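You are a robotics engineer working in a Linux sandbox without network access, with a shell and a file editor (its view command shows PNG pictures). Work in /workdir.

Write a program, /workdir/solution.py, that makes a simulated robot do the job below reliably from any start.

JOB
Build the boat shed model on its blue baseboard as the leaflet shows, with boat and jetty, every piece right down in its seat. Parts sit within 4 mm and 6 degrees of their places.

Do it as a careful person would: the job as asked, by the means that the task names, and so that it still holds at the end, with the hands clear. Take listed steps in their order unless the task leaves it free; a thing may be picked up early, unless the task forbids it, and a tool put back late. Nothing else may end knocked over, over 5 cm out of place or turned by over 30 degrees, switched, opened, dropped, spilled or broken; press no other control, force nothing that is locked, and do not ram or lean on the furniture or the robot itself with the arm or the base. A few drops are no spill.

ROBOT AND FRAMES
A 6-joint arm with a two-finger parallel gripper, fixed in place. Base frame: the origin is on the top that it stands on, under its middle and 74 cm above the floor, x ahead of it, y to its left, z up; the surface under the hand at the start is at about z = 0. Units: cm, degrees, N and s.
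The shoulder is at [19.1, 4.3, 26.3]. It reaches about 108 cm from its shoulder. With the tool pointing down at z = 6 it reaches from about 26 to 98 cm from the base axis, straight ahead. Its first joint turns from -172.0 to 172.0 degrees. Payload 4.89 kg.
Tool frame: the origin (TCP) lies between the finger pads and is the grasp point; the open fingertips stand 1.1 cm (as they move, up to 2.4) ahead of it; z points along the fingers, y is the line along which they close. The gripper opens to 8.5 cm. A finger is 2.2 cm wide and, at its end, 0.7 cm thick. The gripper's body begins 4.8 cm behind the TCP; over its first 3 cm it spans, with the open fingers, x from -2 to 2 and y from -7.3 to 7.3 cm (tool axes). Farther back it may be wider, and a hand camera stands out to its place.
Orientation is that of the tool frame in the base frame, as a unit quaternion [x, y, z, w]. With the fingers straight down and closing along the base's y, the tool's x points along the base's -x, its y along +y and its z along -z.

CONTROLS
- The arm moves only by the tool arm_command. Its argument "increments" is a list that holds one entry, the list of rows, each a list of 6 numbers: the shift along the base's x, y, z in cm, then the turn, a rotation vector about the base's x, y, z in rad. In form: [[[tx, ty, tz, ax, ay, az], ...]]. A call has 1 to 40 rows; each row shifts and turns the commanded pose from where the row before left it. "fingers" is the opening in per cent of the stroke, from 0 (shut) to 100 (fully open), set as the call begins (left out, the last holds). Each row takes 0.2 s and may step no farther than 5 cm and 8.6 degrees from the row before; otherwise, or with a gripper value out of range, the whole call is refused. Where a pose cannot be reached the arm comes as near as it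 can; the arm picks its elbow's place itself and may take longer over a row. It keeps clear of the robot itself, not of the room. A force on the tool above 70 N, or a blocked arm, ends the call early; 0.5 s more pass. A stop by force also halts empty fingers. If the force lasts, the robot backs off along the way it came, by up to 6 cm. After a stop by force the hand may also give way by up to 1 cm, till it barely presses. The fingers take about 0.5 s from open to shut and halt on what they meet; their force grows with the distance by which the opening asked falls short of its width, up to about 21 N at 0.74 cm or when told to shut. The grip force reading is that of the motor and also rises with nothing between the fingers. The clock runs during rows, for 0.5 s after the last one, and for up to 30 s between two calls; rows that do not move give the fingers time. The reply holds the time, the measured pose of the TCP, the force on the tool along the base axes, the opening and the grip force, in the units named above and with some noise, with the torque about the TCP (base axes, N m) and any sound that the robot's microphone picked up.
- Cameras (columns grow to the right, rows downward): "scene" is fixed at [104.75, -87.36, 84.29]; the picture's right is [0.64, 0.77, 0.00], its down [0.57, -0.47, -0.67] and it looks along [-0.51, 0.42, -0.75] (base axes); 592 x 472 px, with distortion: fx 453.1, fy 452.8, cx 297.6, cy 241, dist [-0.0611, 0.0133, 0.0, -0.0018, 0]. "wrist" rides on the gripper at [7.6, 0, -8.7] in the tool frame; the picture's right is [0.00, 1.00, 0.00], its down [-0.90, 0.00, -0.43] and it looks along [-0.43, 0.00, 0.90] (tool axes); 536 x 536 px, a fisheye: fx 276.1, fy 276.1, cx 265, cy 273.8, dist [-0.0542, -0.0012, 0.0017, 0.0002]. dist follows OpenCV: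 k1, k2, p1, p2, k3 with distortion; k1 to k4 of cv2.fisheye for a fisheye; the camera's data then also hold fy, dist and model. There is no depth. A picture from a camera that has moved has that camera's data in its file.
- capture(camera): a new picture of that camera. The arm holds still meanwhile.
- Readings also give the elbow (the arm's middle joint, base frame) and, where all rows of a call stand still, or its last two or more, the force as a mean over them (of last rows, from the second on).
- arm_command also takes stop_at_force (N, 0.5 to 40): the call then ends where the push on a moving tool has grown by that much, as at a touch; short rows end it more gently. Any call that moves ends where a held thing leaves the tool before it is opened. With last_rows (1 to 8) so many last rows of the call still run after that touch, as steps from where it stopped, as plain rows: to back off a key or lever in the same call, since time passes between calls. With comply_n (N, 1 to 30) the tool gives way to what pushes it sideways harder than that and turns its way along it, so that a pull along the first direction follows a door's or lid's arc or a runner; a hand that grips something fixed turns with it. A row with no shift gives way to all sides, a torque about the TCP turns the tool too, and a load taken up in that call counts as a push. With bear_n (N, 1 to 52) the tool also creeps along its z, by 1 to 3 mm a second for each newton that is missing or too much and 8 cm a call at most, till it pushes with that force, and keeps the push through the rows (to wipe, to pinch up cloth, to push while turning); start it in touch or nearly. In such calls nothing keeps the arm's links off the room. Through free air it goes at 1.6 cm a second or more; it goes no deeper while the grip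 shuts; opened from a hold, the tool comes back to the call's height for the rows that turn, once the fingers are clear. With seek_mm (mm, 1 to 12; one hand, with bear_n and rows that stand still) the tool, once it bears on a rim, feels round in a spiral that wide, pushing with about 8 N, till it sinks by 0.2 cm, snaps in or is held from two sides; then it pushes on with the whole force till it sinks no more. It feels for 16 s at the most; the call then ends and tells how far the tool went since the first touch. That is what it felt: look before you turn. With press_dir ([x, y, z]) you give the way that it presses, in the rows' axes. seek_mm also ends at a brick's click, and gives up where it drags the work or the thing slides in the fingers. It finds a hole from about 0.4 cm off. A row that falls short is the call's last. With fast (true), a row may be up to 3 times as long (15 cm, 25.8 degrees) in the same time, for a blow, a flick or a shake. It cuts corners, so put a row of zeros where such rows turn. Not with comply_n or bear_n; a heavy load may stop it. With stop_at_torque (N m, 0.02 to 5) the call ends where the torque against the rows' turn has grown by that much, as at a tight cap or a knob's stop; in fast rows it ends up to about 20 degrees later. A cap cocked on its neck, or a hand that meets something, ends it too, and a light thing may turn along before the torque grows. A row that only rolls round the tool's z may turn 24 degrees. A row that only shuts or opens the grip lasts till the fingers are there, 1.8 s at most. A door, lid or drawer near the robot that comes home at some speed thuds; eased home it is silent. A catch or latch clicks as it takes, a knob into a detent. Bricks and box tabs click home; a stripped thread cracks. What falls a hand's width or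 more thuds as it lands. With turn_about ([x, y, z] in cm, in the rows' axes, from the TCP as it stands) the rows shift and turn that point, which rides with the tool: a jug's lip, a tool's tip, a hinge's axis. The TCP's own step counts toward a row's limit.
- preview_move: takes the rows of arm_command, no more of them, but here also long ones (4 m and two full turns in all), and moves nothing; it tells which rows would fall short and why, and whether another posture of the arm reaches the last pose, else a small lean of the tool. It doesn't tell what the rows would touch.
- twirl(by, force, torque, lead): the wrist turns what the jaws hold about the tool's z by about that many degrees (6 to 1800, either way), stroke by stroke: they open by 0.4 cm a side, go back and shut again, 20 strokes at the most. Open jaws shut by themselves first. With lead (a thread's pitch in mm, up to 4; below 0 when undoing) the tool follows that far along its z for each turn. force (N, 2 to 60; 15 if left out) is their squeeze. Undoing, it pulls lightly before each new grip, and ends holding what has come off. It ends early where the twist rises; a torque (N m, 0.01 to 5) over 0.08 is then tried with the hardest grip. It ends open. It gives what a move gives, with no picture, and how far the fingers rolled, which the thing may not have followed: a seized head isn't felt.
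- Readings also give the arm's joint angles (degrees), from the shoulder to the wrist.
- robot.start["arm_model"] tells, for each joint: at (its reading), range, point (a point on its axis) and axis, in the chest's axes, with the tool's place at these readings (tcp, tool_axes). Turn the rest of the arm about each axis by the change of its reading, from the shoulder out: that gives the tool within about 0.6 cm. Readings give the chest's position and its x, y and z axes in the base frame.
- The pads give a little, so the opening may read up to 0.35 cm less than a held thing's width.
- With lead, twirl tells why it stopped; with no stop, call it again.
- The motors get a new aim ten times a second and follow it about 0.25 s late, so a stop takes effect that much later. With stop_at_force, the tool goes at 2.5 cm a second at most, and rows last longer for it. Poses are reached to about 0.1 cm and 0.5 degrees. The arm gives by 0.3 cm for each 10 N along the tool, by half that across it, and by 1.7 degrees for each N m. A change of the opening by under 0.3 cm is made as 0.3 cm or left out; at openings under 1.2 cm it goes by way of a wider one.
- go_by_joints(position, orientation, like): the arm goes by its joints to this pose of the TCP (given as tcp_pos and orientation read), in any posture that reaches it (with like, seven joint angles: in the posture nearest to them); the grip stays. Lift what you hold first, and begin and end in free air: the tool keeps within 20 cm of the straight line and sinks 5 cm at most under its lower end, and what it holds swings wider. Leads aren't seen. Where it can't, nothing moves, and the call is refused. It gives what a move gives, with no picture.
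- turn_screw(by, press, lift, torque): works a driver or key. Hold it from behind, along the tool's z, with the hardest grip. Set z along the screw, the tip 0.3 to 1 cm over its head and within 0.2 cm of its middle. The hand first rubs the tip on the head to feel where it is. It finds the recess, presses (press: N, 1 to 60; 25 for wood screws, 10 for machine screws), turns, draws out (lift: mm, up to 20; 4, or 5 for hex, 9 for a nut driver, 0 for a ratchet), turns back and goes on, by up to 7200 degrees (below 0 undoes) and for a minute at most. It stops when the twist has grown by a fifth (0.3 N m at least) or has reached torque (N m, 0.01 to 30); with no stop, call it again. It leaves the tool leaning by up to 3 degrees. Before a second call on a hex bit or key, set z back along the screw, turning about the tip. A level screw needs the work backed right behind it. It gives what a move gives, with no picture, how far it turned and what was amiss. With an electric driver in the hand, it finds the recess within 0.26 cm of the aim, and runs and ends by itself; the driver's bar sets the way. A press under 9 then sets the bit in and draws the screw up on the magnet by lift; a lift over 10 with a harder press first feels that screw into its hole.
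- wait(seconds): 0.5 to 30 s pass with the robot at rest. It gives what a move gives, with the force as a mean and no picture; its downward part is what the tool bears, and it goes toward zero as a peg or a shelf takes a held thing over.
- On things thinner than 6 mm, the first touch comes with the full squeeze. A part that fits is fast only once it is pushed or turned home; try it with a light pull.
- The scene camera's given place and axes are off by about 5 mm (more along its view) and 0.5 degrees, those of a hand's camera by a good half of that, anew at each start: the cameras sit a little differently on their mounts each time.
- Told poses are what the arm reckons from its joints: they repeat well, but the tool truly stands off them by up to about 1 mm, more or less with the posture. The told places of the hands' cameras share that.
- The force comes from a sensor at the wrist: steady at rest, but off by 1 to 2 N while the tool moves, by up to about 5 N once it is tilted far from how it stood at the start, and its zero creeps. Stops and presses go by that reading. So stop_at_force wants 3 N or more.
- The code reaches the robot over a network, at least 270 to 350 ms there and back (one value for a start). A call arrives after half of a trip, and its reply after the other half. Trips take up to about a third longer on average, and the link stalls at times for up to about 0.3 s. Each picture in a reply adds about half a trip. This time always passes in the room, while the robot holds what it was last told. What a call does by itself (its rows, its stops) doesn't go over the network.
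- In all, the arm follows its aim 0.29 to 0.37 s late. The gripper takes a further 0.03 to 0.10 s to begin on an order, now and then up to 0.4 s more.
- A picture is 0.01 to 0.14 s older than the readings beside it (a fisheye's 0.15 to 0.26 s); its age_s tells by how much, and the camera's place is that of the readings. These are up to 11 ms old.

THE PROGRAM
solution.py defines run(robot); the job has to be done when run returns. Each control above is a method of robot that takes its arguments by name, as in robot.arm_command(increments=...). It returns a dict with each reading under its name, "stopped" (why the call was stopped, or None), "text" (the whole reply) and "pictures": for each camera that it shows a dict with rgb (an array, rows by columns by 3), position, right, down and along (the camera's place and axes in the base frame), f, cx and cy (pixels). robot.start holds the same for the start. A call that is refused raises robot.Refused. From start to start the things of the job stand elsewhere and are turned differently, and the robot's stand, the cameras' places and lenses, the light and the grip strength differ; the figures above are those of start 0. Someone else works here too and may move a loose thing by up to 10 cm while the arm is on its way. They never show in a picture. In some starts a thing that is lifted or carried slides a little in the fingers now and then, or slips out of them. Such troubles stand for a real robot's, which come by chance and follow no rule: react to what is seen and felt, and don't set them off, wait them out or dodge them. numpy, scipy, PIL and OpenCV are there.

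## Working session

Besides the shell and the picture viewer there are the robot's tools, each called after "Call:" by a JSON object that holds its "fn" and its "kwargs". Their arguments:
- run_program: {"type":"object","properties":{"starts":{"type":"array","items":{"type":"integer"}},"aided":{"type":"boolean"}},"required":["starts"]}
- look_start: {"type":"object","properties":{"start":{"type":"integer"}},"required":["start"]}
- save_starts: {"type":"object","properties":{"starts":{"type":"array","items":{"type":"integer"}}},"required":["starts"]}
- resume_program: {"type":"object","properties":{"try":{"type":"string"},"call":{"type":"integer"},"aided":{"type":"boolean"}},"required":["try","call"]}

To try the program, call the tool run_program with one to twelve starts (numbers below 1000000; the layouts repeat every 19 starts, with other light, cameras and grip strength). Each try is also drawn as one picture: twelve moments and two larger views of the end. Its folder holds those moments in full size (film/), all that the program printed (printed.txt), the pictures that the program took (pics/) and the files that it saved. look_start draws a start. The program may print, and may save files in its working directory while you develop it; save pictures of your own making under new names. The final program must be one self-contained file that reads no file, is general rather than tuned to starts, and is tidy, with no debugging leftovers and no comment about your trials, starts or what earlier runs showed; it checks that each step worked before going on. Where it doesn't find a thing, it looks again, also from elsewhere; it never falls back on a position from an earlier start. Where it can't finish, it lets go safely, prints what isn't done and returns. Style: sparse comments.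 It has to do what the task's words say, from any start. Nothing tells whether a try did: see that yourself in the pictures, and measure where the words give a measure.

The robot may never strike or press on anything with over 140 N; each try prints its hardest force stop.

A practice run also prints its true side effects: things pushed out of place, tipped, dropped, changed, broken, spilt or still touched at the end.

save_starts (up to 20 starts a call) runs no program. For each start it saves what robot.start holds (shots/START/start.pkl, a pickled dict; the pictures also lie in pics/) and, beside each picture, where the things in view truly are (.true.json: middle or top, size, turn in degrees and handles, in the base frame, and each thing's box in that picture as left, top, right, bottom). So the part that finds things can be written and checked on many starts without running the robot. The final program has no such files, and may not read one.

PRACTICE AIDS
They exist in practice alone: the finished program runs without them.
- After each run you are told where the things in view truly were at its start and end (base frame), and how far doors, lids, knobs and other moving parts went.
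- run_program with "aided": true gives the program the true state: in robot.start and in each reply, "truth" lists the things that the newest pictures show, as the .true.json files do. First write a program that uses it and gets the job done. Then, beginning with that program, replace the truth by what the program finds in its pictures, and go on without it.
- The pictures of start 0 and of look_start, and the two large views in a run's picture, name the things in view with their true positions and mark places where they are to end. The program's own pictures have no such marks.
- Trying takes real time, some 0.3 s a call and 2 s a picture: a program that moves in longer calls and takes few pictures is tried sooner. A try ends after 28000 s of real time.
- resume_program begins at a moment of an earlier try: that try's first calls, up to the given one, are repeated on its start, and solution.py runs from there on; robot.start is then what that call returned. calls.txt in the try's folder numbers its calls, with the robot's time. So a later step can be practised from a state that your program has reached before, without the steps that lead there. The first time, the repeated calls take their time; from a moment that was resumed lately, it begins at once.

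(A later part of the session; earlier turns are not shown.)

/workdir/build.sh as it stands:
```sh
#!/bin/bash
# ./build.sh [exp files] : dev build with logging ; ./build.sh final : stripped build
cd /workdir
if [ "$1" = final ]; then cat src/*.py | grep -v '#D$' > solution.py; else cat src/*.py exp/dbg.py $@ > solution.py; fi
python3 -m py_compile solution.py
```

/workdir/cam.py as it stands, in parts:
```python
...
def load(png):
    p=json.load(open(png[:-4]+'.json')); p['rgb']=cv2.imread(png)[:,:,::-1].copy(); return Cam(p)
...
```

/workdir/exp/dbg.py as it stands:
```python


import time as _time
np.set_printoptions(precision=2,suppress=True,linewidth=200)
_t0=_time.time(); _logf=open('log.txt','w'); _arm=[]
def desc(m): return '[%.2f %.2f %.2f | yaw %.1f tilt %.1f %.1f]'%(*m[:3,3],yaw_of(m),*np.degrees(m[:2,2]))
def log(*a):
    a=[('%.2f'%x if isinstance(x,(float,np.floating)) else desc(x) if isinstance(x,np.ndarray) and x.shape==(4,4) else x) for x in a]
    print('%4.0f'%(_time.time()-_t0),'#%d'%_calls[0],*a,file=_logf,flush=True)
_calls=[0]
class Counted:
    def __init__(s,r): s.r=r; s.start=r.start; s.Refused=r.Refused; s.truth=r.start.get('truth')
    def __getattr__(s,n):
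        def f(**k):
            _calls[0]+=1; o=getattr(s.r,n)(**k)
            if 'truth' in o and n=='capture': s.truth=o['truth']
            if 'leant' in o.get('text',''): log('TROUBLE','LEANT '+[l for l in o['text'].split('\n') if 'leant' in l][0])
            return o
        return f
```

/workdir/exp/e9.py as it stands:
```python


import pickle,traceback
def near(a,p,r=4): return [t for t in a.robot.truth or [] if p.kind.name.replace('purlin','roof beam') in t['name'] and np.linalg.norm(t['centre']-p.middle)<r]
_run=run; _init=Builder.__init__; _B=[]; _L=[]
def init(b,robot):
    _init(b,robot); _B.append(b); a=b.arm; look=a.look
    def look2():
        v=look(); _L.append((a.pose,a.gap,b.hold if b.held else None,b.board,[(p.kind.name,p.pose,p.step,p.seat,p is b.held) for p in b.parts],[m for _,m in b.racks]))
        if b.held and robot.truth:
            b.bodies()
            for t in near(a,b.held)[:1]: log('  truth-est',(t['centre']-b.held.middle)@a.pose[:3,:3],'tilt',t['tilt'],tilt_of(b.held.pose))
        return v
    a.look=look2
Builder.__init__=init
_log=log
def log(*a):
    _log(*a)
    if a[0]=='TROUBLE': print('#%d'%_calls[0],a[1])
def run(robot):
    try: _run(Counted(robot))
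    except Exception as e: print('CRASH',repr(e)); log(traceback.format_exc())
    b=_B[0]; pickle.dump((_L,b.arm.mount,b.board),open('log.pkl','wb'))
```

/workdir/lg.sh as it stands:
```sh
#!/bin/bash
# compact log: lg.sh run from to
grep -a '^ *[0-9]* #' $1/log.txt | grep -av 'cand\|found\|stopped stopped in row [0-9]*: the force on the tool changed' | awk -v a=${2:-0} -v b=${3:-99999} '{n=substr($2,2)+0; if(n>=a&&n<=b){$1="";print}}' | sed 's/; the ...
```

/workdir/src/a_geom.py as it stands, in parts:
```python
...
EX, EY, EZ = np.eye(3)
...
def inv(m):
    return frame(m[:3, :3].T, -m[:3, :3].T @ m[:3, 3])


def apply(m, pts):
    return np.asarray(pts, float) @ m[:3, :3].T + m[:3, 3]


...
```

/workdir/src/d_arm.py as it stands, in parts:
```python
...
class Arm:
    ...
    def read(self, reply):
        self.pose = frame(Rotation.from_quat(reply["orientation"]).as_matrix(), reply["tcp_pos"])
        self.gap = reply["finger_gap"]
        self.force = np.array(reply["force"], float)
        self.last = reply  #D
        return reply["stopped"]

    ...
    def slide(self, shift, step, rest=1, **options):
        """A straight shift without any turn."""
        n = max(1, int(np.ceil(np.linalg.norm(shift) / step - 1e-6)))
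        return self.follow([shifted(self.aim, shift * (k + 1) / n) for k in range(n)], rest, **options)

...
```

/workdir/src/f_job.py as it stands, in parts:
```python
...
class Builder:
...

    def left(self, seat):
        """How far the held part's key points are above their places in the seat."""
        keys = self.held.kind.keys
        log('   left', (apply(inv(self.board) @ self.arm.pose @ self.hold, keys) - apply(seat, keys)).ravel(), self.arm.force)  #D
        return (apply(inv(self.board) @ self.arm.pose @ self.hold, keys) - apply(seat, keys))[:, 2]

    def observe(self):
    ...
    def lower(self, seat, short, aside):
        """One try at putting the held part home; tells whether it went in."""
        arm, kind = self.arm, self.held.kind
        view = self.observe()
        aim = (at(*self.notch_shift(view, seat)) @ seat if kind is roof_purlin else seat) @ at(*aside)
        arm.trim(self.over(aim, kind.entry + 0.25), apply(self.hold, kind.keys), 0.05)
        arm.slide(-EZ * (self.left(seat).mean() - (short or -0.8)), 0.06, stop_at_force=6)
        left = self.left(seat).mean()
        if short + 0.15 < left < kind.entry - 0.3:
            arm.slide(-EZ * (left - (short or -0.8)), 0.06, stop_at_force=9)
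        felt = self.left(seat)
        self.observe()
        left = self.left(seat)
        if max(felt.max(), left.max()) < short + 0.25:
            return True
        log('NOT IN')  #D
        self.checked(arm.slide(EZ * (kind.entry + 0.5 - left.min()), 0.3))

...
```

View /workdir/runs/023_start64/film.png

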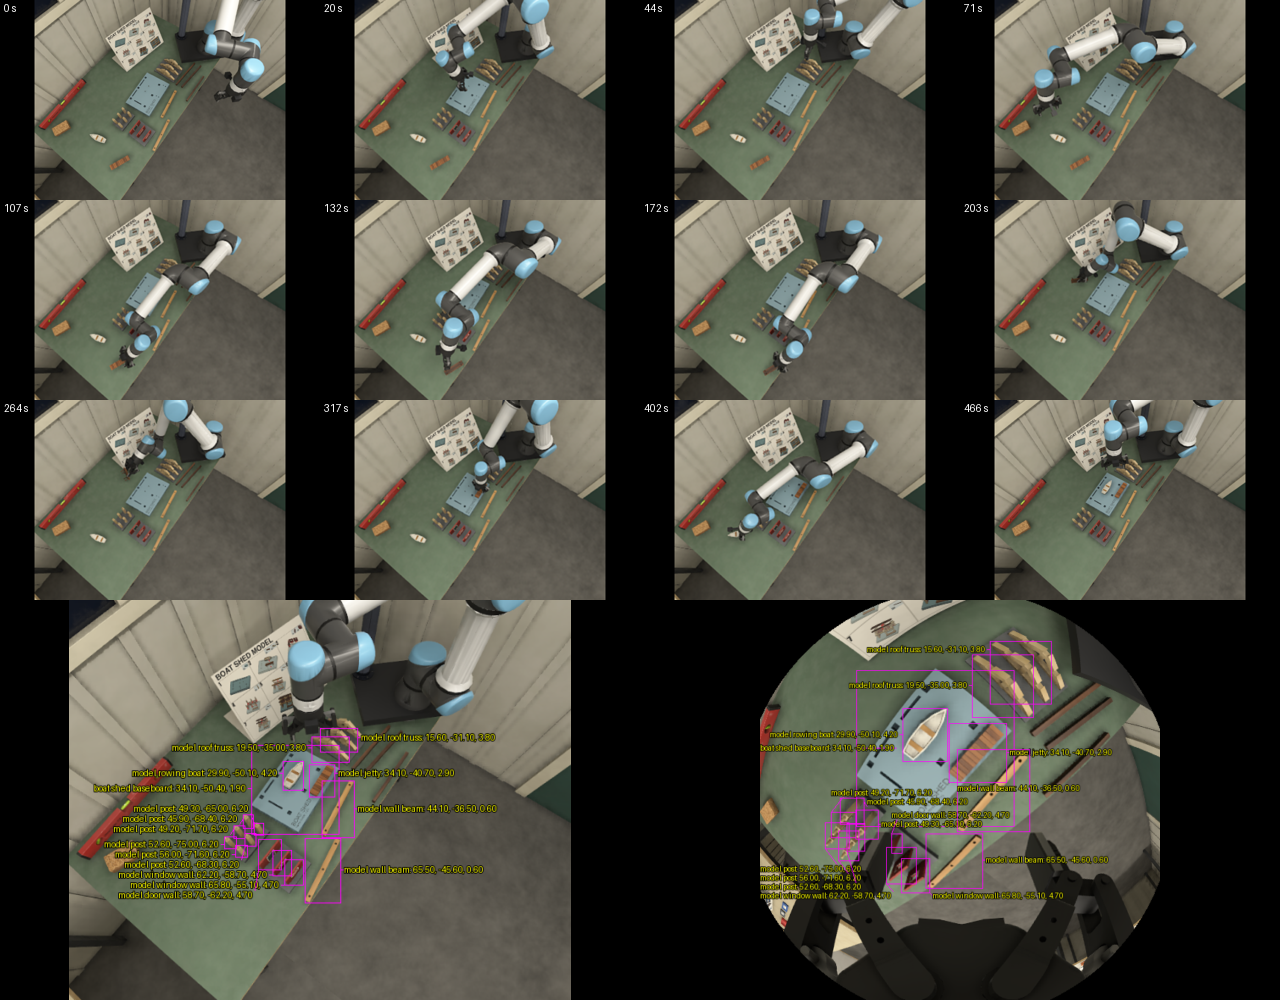

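```bash
cd /workdir && cat pl.py; python3 pl.py purlin '022*'
```

```text
import sys,re,glob
kind=sys.argv[1]; E=dict(jetty=2,boat=.7,door=1.2,window=1.2,post=2,beam=2.1,truss=.9,purlin=1.8)[kind]-.05
for d in sorted(sum((glob.glob('runs/'+a) for a in sys.argv[2:]),[])):
    cur=None; n=0
    for l in open(d+'/log.txt',errors='ignore'):
        m=re.match(r' *\d+ #(\d+) +(.*)',l)
        if not m: continue
        c,t=m.groups()
        if t.startswith('plan '):
            if cur: print(cur)
            cur=None
            if t.startswith('plan '+kind) and n<9:
                n+=1; g=re.findall(r'-?[\d.]+',t); cur='%s #%s x%s f%s'%(d[-2:],c,g[0],g[3])
        if cur is None: continue
        if t.startswith('insert'): cur+=' s'+t.split()[1]
        if t.startswith('left'):
            v=[float(x) for x in re.findall(r'-?\d+\.?\d*(?:e-?\d+)?',t)]
            cur+=(' | %+.2f %+.2f/%+.2f >'%((v[0]+v[3])/2,v[1],v[4])) if (v[2]>E+.12) else ' %.2f/%.2f'%(v[2],v[5])
        if t.startswith('sits '+kind) and 'S(' not in cur:
            v=re.findall(r'-?\d+\.?\d*',t); cur+=' S(z%s p%s)'%(v[2],v[4])
        if t.startswith('TROUBLE'): cur+=' !'+t[-12:]
    if cur: print(cur)
57 #414 x-5.5 f180 s16 | +0.02 -0.14/-0.10 > -0.01/-0.05 -0.01/-0.05 -0.08/-0.13 S(z-0.01 p0.2)
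57 #450 x-2.6 f0 s17 | +0.01 +0.14/+0.09 > -0.05/-0.07 -0.05/-0.07 -0.11/-0.13 S(z0.02 p0.3)
57 #487 x-2.6 f180 s18 ! the fingers S(z0.06 p0.0)
57 #529 x-4 f180 !where it was
57 #555 x-2.6 f180 s18 | -0.08 +0.01/-0.06 > -0.01/-0.05 -0.01/-0.05 0.05/0.02 S(z0.00 p0.0)
58 #440 x2.6 f0 s16 | -0.07 -0.16/-0.09 > 0.18/0.18 0.16/0.19 -0.20/-0.13 S(z-0.42 p0.0)
58 #483 x-2.6 f0 s17 | -0.08 +0.05/+0.11 > 1.32/1.27 0.08/-0.11 0.03/-0.11 S(z0.00 p0.1)
58 #526 x-2.6 f0 !where it was
58 #547 x2.6 f180 s18 | -0.01 +0.00/+0.03 > 0.21/0.19 0.21/0.19 -0.02/-0.04 S(z0.00 p0.0)
62 #451 x-7 f180 s16 | -0.05 -0.20/-0.13 > 0.03/-0.03 0.03/-0.03 0.03/-0.05 S(z0.02 p0.5)
62 #487 x-2.6 f180 s17 | -0.06 +0.14/+0.02 > 1.47/1.38 0.15/0.27 0.16/0.24 | -0.02 +0.15/+0.12 > 0.06/0.21 0.06/0.21 0.16/0.31 | -0.07 +0.01/+0.07 > 0.13/0.25 0.07/0.24 0.19/0.36 | -0.01 +0.23/+0.20 > 0.07/0.18 0.07/0.18 0.15/0.26 | -0.18 +0.14/+0.10 > 1.57/1.64 1.57/1.64 1.57/1.63 | +0.06 +0.16/+0.13 > 0.11/0.22 0.11/0.22 0.17/0.29 | +0.01 +0.03/+0.01 > 0.08/0.19 0.08/0.19 0.09/0.20 S(z-0.00 p0.0)
62 #565 x-7 f180 s18 | -0.06 +0.03/+0.04 > 0.05/-0.01 0.05/-0.01 0.05/-0.03 S(z0.00 p0.2)
63 #449 x0. f2.5
63 #467 x2.6 f0 s16 | -0.01 -0.07/-0.15 > 0.01/-0.09 0.01/-0.09 -0.04/-0.14 S(z-0.01 p0.0)
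63 #505 x-2.6 f180 s17 | +0.01 +0.09/+0.10 > 0.07/0.01 0.07/0.01 0.03/-0.02 S(z0.00 p0.0)
63 #542 x-4 f180 s18 | +0.01 -0.03/+0.04 > -0.01/-0.01 -0.01/-0.01 0.02/0.02 S(z0.01 p0.3)
65 #428 x-2.6 f180 s16 | -0.01 -0.13/-0.18 > -0.06/-0.08 -0.06/-0.08 -0.17/-0.20 S(z-0.01 p-0.0)
65 #465 x0. f-2.5
65 #483 x2.6 f0 s17 | -0.07 +0.06/+0.10 > 0.08/0.03 0.08/0.03 0.07/0.06 S(z-0.07 p-0.4)
65 #520 x-2.6 f0 s18 | -0.08 -0.07/+0.01 > 0.14/0.14 0.14/0.14 -0.08/-0.11 S(z-0.00 p0.5)
69 #434 x-2.6 f180 s16 | -0.01 -0.17/-0.08 > -0.02/-0.02 -0.02/-0.02 -0.37/-0.34 S(z-0.37 p0.2)
69 #477 x-7 f180 s17 | +0.01 +0.08/+0.08 > 0.08/0.00 0.08/0.00 0.06/-0.02 S(z0.03 p0.1)
69 #516 x-7 f180 s18 | +0.05 -0.02/-0.02 > 0.13/0.05 0.13/0.05 0.07/-0.02 S(z-0.03 p0.3)
70 #465 x-2.6 f180 s16 | -0.01 -0.09/-0.17 > 0.14/0.08 0.14/0.08 -0.08/-0.15 S(z-0.01 p-0.0)
70 #506 x-4 f0 s17 | +0.05 +0.05/+0.03 > 0.48/0.46 0.47/0.45 0.44/0.44 | -0.00 +0.11/+0.08 > 0.51/0.50 0.34/0.42 0.21/0.26 | -0.06 +0.23/+0.19 > 1.43/1.42 -0.05/-0.00 -0.11/-0.04 S(z-0.01 p-0.0)
70 #561 x2.6 f0 s18 | -0.01 -0.00/-0.03 > 0.10/0.10 0.10/0.10 0.05/0.02 S(z-0.00 p-0.0)
71 #504 x2.6 f0 s16 | -0.01 -0.14/-0.11 > 0.08/0.06 0.08/0.06 -0.05/-0.07 S(z-0.11 p-0.1)
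71 #545 x-2.6 f180 s17 | +0.04 +0.11/+0.12 > 1.42/1.45 0.07/0.06 0.16/-0.40 S(z0.02 p0.1)
71 #584 x-2.6 f180 s18 | -0.03 +0.02/-0.01 > 0.21/0.19 0.20/0.21 0.21/0.22 S(z-0.00 p0.0)
73 #483 x-5.5 f180 s16 | -0.03 -0.16/-0.12 > -0.32/-0.12 -0.32/-0.12 -0.32/-0.08 S(z-0.15 p-0.2)
73 #523 x-2.6 f180 s17 | -0.00 +0.11/+0.04 > 1.41/1.41 0.01/0.01 0.01/-0.03 S(z0.00 p-0.1)
73 #562 x-2.6 f180 s18 | -0.08 +0.03/-0.02 > 0.07/0.04 0.07/0.04 0.06/0.05 S(z0.00 p-0.2)
75 #444 x-2.6 f180 s16 | +0.02 -0.17/-0.11 > 0.24/0.31 0.23/0.30 -0.00/0.04 | -0.01 -0.14/-0.22 > 0.14/0.22 0.14/0.22 -0.06/-0.02 S(z-0.00 p0.0)
75 #495 x-4 f180 !where it was
75 #521 x-2.6 f180 s17 | +0.00 +0.05/+0.08 > 1.35/1.40 -0.05/0.04 -0.04/0.04 S(z-0.00 p0.0)
75 #557 x-2.6 f180 s18 | -0.05 -0.06/-0.07 > 0.20/0.27 0.20/0.27 0.23/0.30 | -0.01 -0.04/-0.04 > 0.10/0.19 0.10/0.19 0.21/0.29 | -0.05 -0.07/-0.09 > 0.91/0.87 0.37/0.50 0.29/0.47 | -0.05 +0.08/+0.05 > 0.90/0.71 0.87/0.79 1.03/0.93 | -0.18 -0.02/-0.03 > 0.15/0.00 0.15/0.00 0.19/0.05 S(z-0.00 p0.0)
```

```bash
cd /workdir && ./lg.sh runs/022_start62 487 560 140 | grep -a 'hold\|left\|truth-est\|SLID\|NOT' | awk '/hold/{n++; if(n%2==0) next} {print}' | head -40; echo; ./lg.sh runs/022_start75 557 620 140 | grep -a 'hold\|left\|truth-est\|SLID\|NOT' | awk '/hold/{n++; if(n%2==0) next} {print}' | head -40
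```

```text
 #500 hold [-0.02 0.03 -0.19 0. -0.03 -0.1 ] 0.90 110 [1. 0.98 0.99]
 #503 hold [-0.01 0.05 -0.13 0. 0.01 -0.12] 0.79 112 [1. 0.96 0.98]
 #507 left [-0.06 0.14 2.09 -0.06 0.02 2.04] [ 0.4 -1. -0.3]
 #508 left [-0.06 0.11 1.47 -0.06 0.07 1.38] [ 0.8 -0.5 0.4]
 #509 left [-0.18 0.11 0.15 -0.18 0.03 0.27] [0.4 0. 1.5]
 #510 hold [-0. 0.05 -0.15 -0. 0.14 -0.02] 0.94 111 [1. 0.99 0.99]
 #510 left [-0.12 0.11 0.16 -0.12 0.04 0.24] [0.4 0. 1.5]
 #510 NOT IN
 #512 hold [-0.03 0.05 -0.13 0. 0.05 -0.06] 0.84 112 [1. 0.97 0.98]
 #514 left [-0.02 0.15 2.04 -0.02 0.12 1.92] [ 0.6 -1.1 0.1]
 #515 left [-0.1 0.23 0.06 -0.1 0.16 0.21] [ 1.2 -0.6 0.8]
 #515 left [-0.1 0.23 0.06 -0.1 0.16 0.21] [ 1.2 -0.6 0.8]
 #516 hold [-0. 0.03 -0.23 -0. 0.06 -0.04] 0.81 110 [0.8 0.81 0.81]
 #516 left [-0.07 0.22 0.16 -0.07 0.17 0.31] [ 1.2 -0.6 0.8]
 #516 NOT IN
 #518 hold [-0.04 0.04 -0.15 0. -0.02 -0.08] 0.81 110 [1. 0.97 0.99]
 #522 left [-0.07 0.01 2.06 -0.07 0.07 2.09] [ 0.3 -0.8 -0.4]
 #523 left [-0.12 0. 0.13 -0.12 0.03 0.25] [ 0.3 -0.3 1.4]
 #524 left [-0.12 0.03 0.07 -0.12 0.05 0.24] [ 0.5 -0.8 0.8]
 #525 hold [ 0.01 0.03 -0.25 -0. 0.02 -0.1 ] 0.84 109 [1. 0.97 0.99]
 #525 left [-0.1 0.05 0.19 -0.1 0.07 0.36] [ 0.5 -0.8 0.8]
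 #525 NOT IN
 #527 hold [-0.04 0.05 -0.11 0. 0.06 -0.03] 0.88 110 [1. 0.98 0.98]
 #529 left [-0.01 0.23 2.12 -0.01 0.2 1.96] [ 0.7 -0.5 -0.3]
 #530 left [-0.09 0.23 0.07 -0.09 0.2 0.18] [ 0.3 -0.3 1.1]
 #530 left [-0.09 0.23 0.07 -0.09 0.2 0.18] [ 0.3 -0.3 1.1]
 #531 hold [-0.02 0.04 -0.16 -0. 0.06 -0.07] 0.89 109 [1. 0.98 0.99]
 #531 left [-0.08 0.25 0.15 -0.08 0.22 0.26] [ 0.3 -0.3 1.1]
 #531 NOT IN
 #533 hold [-0.02 0.08 -0.1 0. 0.04 -0.09] 0.84 113 [1. 0.97 0.98]
 #534 left [-0.18 0.14 1.96 -0.18 0.1 2.08] [ 0.3 -0.9 -0.3]
 #535 left [-0.19 0.15 1.57 -0.19 0.12 1.64] [ 0.9 -0.4 0.6]
 #535 left [-0.19 0.15 1.57 -0.19 0.12 1.64] [ 0.9 -0.4 0.6]
 #536 hold [-0.02 0.04 -0.1 0. 0.05 -0.03] 0.81 112 [1. 0.96 0.97]
 #536 left [-0.2 0.17 1.57 -0.2 0.15 1.63] [ 0.9 -0.4 0.6]
 #536 NOT IN
 #538 hold [-0.01 0.05 -0.11 0. 0.06 -0.04] 0.84 111 [1. 0.97 0.98]
 #539 left [0.06 0.16 2.02 0.06 0.13 2.07] [ 0.3 -0.9 -0.4]
 #540 left [-0. 0.16 0.11 -0. 0.13 0.22] [ 1. -0.6 0.7]
 #541 left [-0.01 0.12 0.11 -0.01 0.09 0.22] [ 1. -0.4 0.9]

 #570 hold [ 0.08 0.03 -0.2 -0. 0.07 -0.03] 0.81 113 [1. 0.95 0.97]
 #573 hold [ 0.08 0.06 -0.23 -0. 0.07 -0.03] 0.74 115 [1. 0.94 0.96]
 #575 left [-0.05 -0.06 1.98 -0.05 -0.07 2.05] [-0.5 -0.2 -0.3]
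 #576 left [-0.08 -0.08 0.2 -0.08 -0.09 0.27] [-0.4 0.2 0.8]
 #577 left [-0.08 -0.08 0.2 -0.08 -0.09 0.27] [ 0.1 -0.3 1. ]
 #578 hold [ 0.09 0.02 -0.25 -0. 0.1 -0.05] 0.79 114 [1. 0.94 0.96]
 #578 left [-0.07 -0.04 0.23 -0.07 -0.05 0.3 ] [ 0.1 -0.3 1. ]
 #578 NOT IN
 #580 hold [ 0.03 0.03 -0.14 0. 0.04 -0.06] 0.73 114 [0.6 0.64 0.62]
 #582 left [-0.01 -0.04 2.03 -0.01 -0.04 2.12] [-0.1 -0.2 -0.4]
 #583 left [-0.05 -0.04 0.1 -0.05 -0.04 0.19] [0. 0.2 0.9]
 #583 left [-0.05 -0.04 0.1 -0.05 -0.04 0.19] [0. 0.2 0.9]
 #584 hold [ 0.06 0.04 -0.23 0. 0.05 -0.05] 0.84 114 [1. 0.95 0.97]
 #584 left [-0.03 -0.03 0.21 -0.02 -0.06 0.29] [0. 0.2 0.9]
 #584 NOT IN
 #586 hold [ 0.03 0.04 -0.14 0. 0.03 -0.06] 0.74 114 [0.6 0.64 0.62]
 #586 SLID
 #588 left [-0.05 -0.07 2.02 -0.05 -0.09 1.93] [-0.1 0. -0.2]
 #589 left [-0.07 -0.09 0.91 -0.07 -0.12 0.87] [-0.3 0.1 1.4]
 #590 left [-0.07 -0.09 0.37 -0.07 -0.11 0.5 ] [0.3 0. 1.1]
 #591 hold [ 0. -0.01 0.07 -0. -0.11 -0.04] 0.82 120 [1. 0.93 0.95]
 #591 left [-0.08 -0.07 0.29 -0.08 -0.11 0.47] [0.3 0. 1.1]
 #591 NOT IN
 #593 hold [ 0.01 0.01 0.1 -0. -0.06 -0.03] 0.84 119 [1. 0.95 0.95]
 #594 left [-0.05 0.08 2. -0.05 0.05 1.97] [-0.1 -0.1 -0.2]
 #595 left [-0.04 0.1 0.9 -0.04 0.06 0.71] [ 0.3 -0.2 0.5]
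 #596 left [-0.05 0.12 0.87 -0.05 0.09 0.79] [ 0. -0.1 1.4]
 #597 hold [ 0.02 0.03 -0.04 0. -0. 0.02] 0.76 118 [0.8 0.78 0.78]
 #597 left [-0.03 0.1 1.03 -0.03 0.08 0.93] [ 0. -0.1 1.4]
 #597 NOT IN
 #599 hold [-0. 0.01 -0.05 -0. 0.03 0.02] 0.78 117 [1. 0.94 0.95]
 #602 left [-0.18 -0.02 2.06 -0.18 -0.03 2.02] [0.2 0. 0. ]
 #603 left [-0.15 -0.05 0.15 -0.15 -0.06 0. ] [-0.2 0.6 0.8]
 #603 left [-0.15 -0.05 0.15 -0.15 -0.06 0. ] [-0.2 0.6 0.8]
 #604 hold [-0. -0.04 -0.09 -0. -0.02 0.02] 0.73 117 [0.8 0.78 0.78]
 #604 left [-0.16 0.01 0.19 -0.15 -0.02 0.05] [-0.2 0.6 0.8]
```

```bash
cd /workdir && python3 - <<'E'
def sub(f,a,b,n=1):
    s=open(f).read(); assert s.count(a)==1,(f,a,s.count(a)); open(f,'w').write(s.replace(a,b))
sub('src/f_job.py','''    def left(self, seat):
        """How far the held part's key points are above their places in the seat."""
        keys = self.held.kind.keys
        log('   left', (apply(inv(self.board) @ self.arm.pose @ self.hold, keys) - apply(seat, keys)).ravel(), self.arm.force)  #D
        return (apply(inv(self.board) @ self.arm.pose @ self.hold, keys) - apply(seat, keys))[:, 2]
''','''    def left(self, seat, hold):
        """How far the held part's key points are above their places in the seat."""
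        keys = self.held.kind.keys
        log('   left', (apply(inv(self.board) @ self.arm.pose @ hold, keys) - apply(seat, keys)).ravel(), self.arm.force)  #D
        return (apply(inv(self.board) @ self.arm.pose @ hold, keys) - apply(seat, keys))[:, 2]
''')
sub('src/f_job.py','''        arm.slide(-EZ * (self.left(seat).mean() - (short or -0.8)), 0.06, stop_at_force=6)
        left = self.left(seat).mean()
''','''        arm.slide(-EZ * (self.left(seat, self.hold).mean() - (short or -0.8)), 0.06, stop_at_force=6)
        left = self.left(seat, self.hold).mean()
''')
sub('src/f_job.py','''        felt = self.left(seat)
        self.observe()
        left = self.left(seat)
        if max(felt.max(), left.max()) < short + 0.25:
''','''        felt = self.left(seat, self.hold)
        self.observe()
        left = self.left(seat, self.hold)
        if max(felt.max(), left.max()) < short + 0.25 or self.left(seat, self.gripped).max() < short + 0.15:
''')
E
python3 - <<'E'
import json
for f in ('shots/0/pics/000_scene.true.json','shots/7/pics/000_wrist.true.json','shots/1/pics/000_wrist.true.json'):
    t=json.load(open('/workdir/'+f)); t=t if isinstance(t,list) else t.get('things',t); print(len(t),[x['name'][-9:] for x in t]); print(t[-1])
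E
```

```text
16 ['baseboard', 'odel post', 'odel post', 'odel post', 'odel post', 'odel post', 'odel post', 'ndow wall', 'ndow wall', 'door wall', 'wing boat', 'del jetty', 'wall beam', 'wall beam', 'oof truss', 'oof truss']
{'name': 'model roof truss', 'centre': [15.6, -31.1, 3.8], 'size': [1.4, 17.0, 6.7], 'yaw': 135.0, 'tilt': 0, 'foot_top_z': [0.4, 7.1], 'box': [223, 150, 282, 172]}
16 ['baseboard', 'odel post', 'odel post', 'odel post', 'odel post', 'odel post', 'odel post', 'ndow wall', 'ndow wall', 'door wall', 'wing boat', 'del jetty', 'wall beam', 'wall beam', 'oof truss', 'oof truss']
{'name': 'model roof truss', 'centre': [15.6, -31.1, 3.8], 'size': [1.4, 17.0, 6.7], 'yaw': 135.0, 'tilt': 0, 'foot_top_z': [0.4, 7.1], 'box': [321, 266, 379, 322]}
16 ['baseboard', 'odel post', 'odel post', 'odel post', 'odel post', 'odel post', 'odel post', 'ndow wall', 'ndow wall', 'door wall', 'wing boat', 'del jetty', 'wall beam', 'wall beam', 'oof truss', 'oof truss']
{'name': 'model roof truss', 'centre': [15.6, -31.1, 3.8], 'size': [1.4, 17.0, 6.7], 'yaw': 135.0, 'tilt': 0, 'foot_top_z': [0.4, 7.1], 'box': [130, 11, 239, 91]}
```

```bash
cd /workdir && ./build.sh exp/e9.py
```

```text
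(no output)
```

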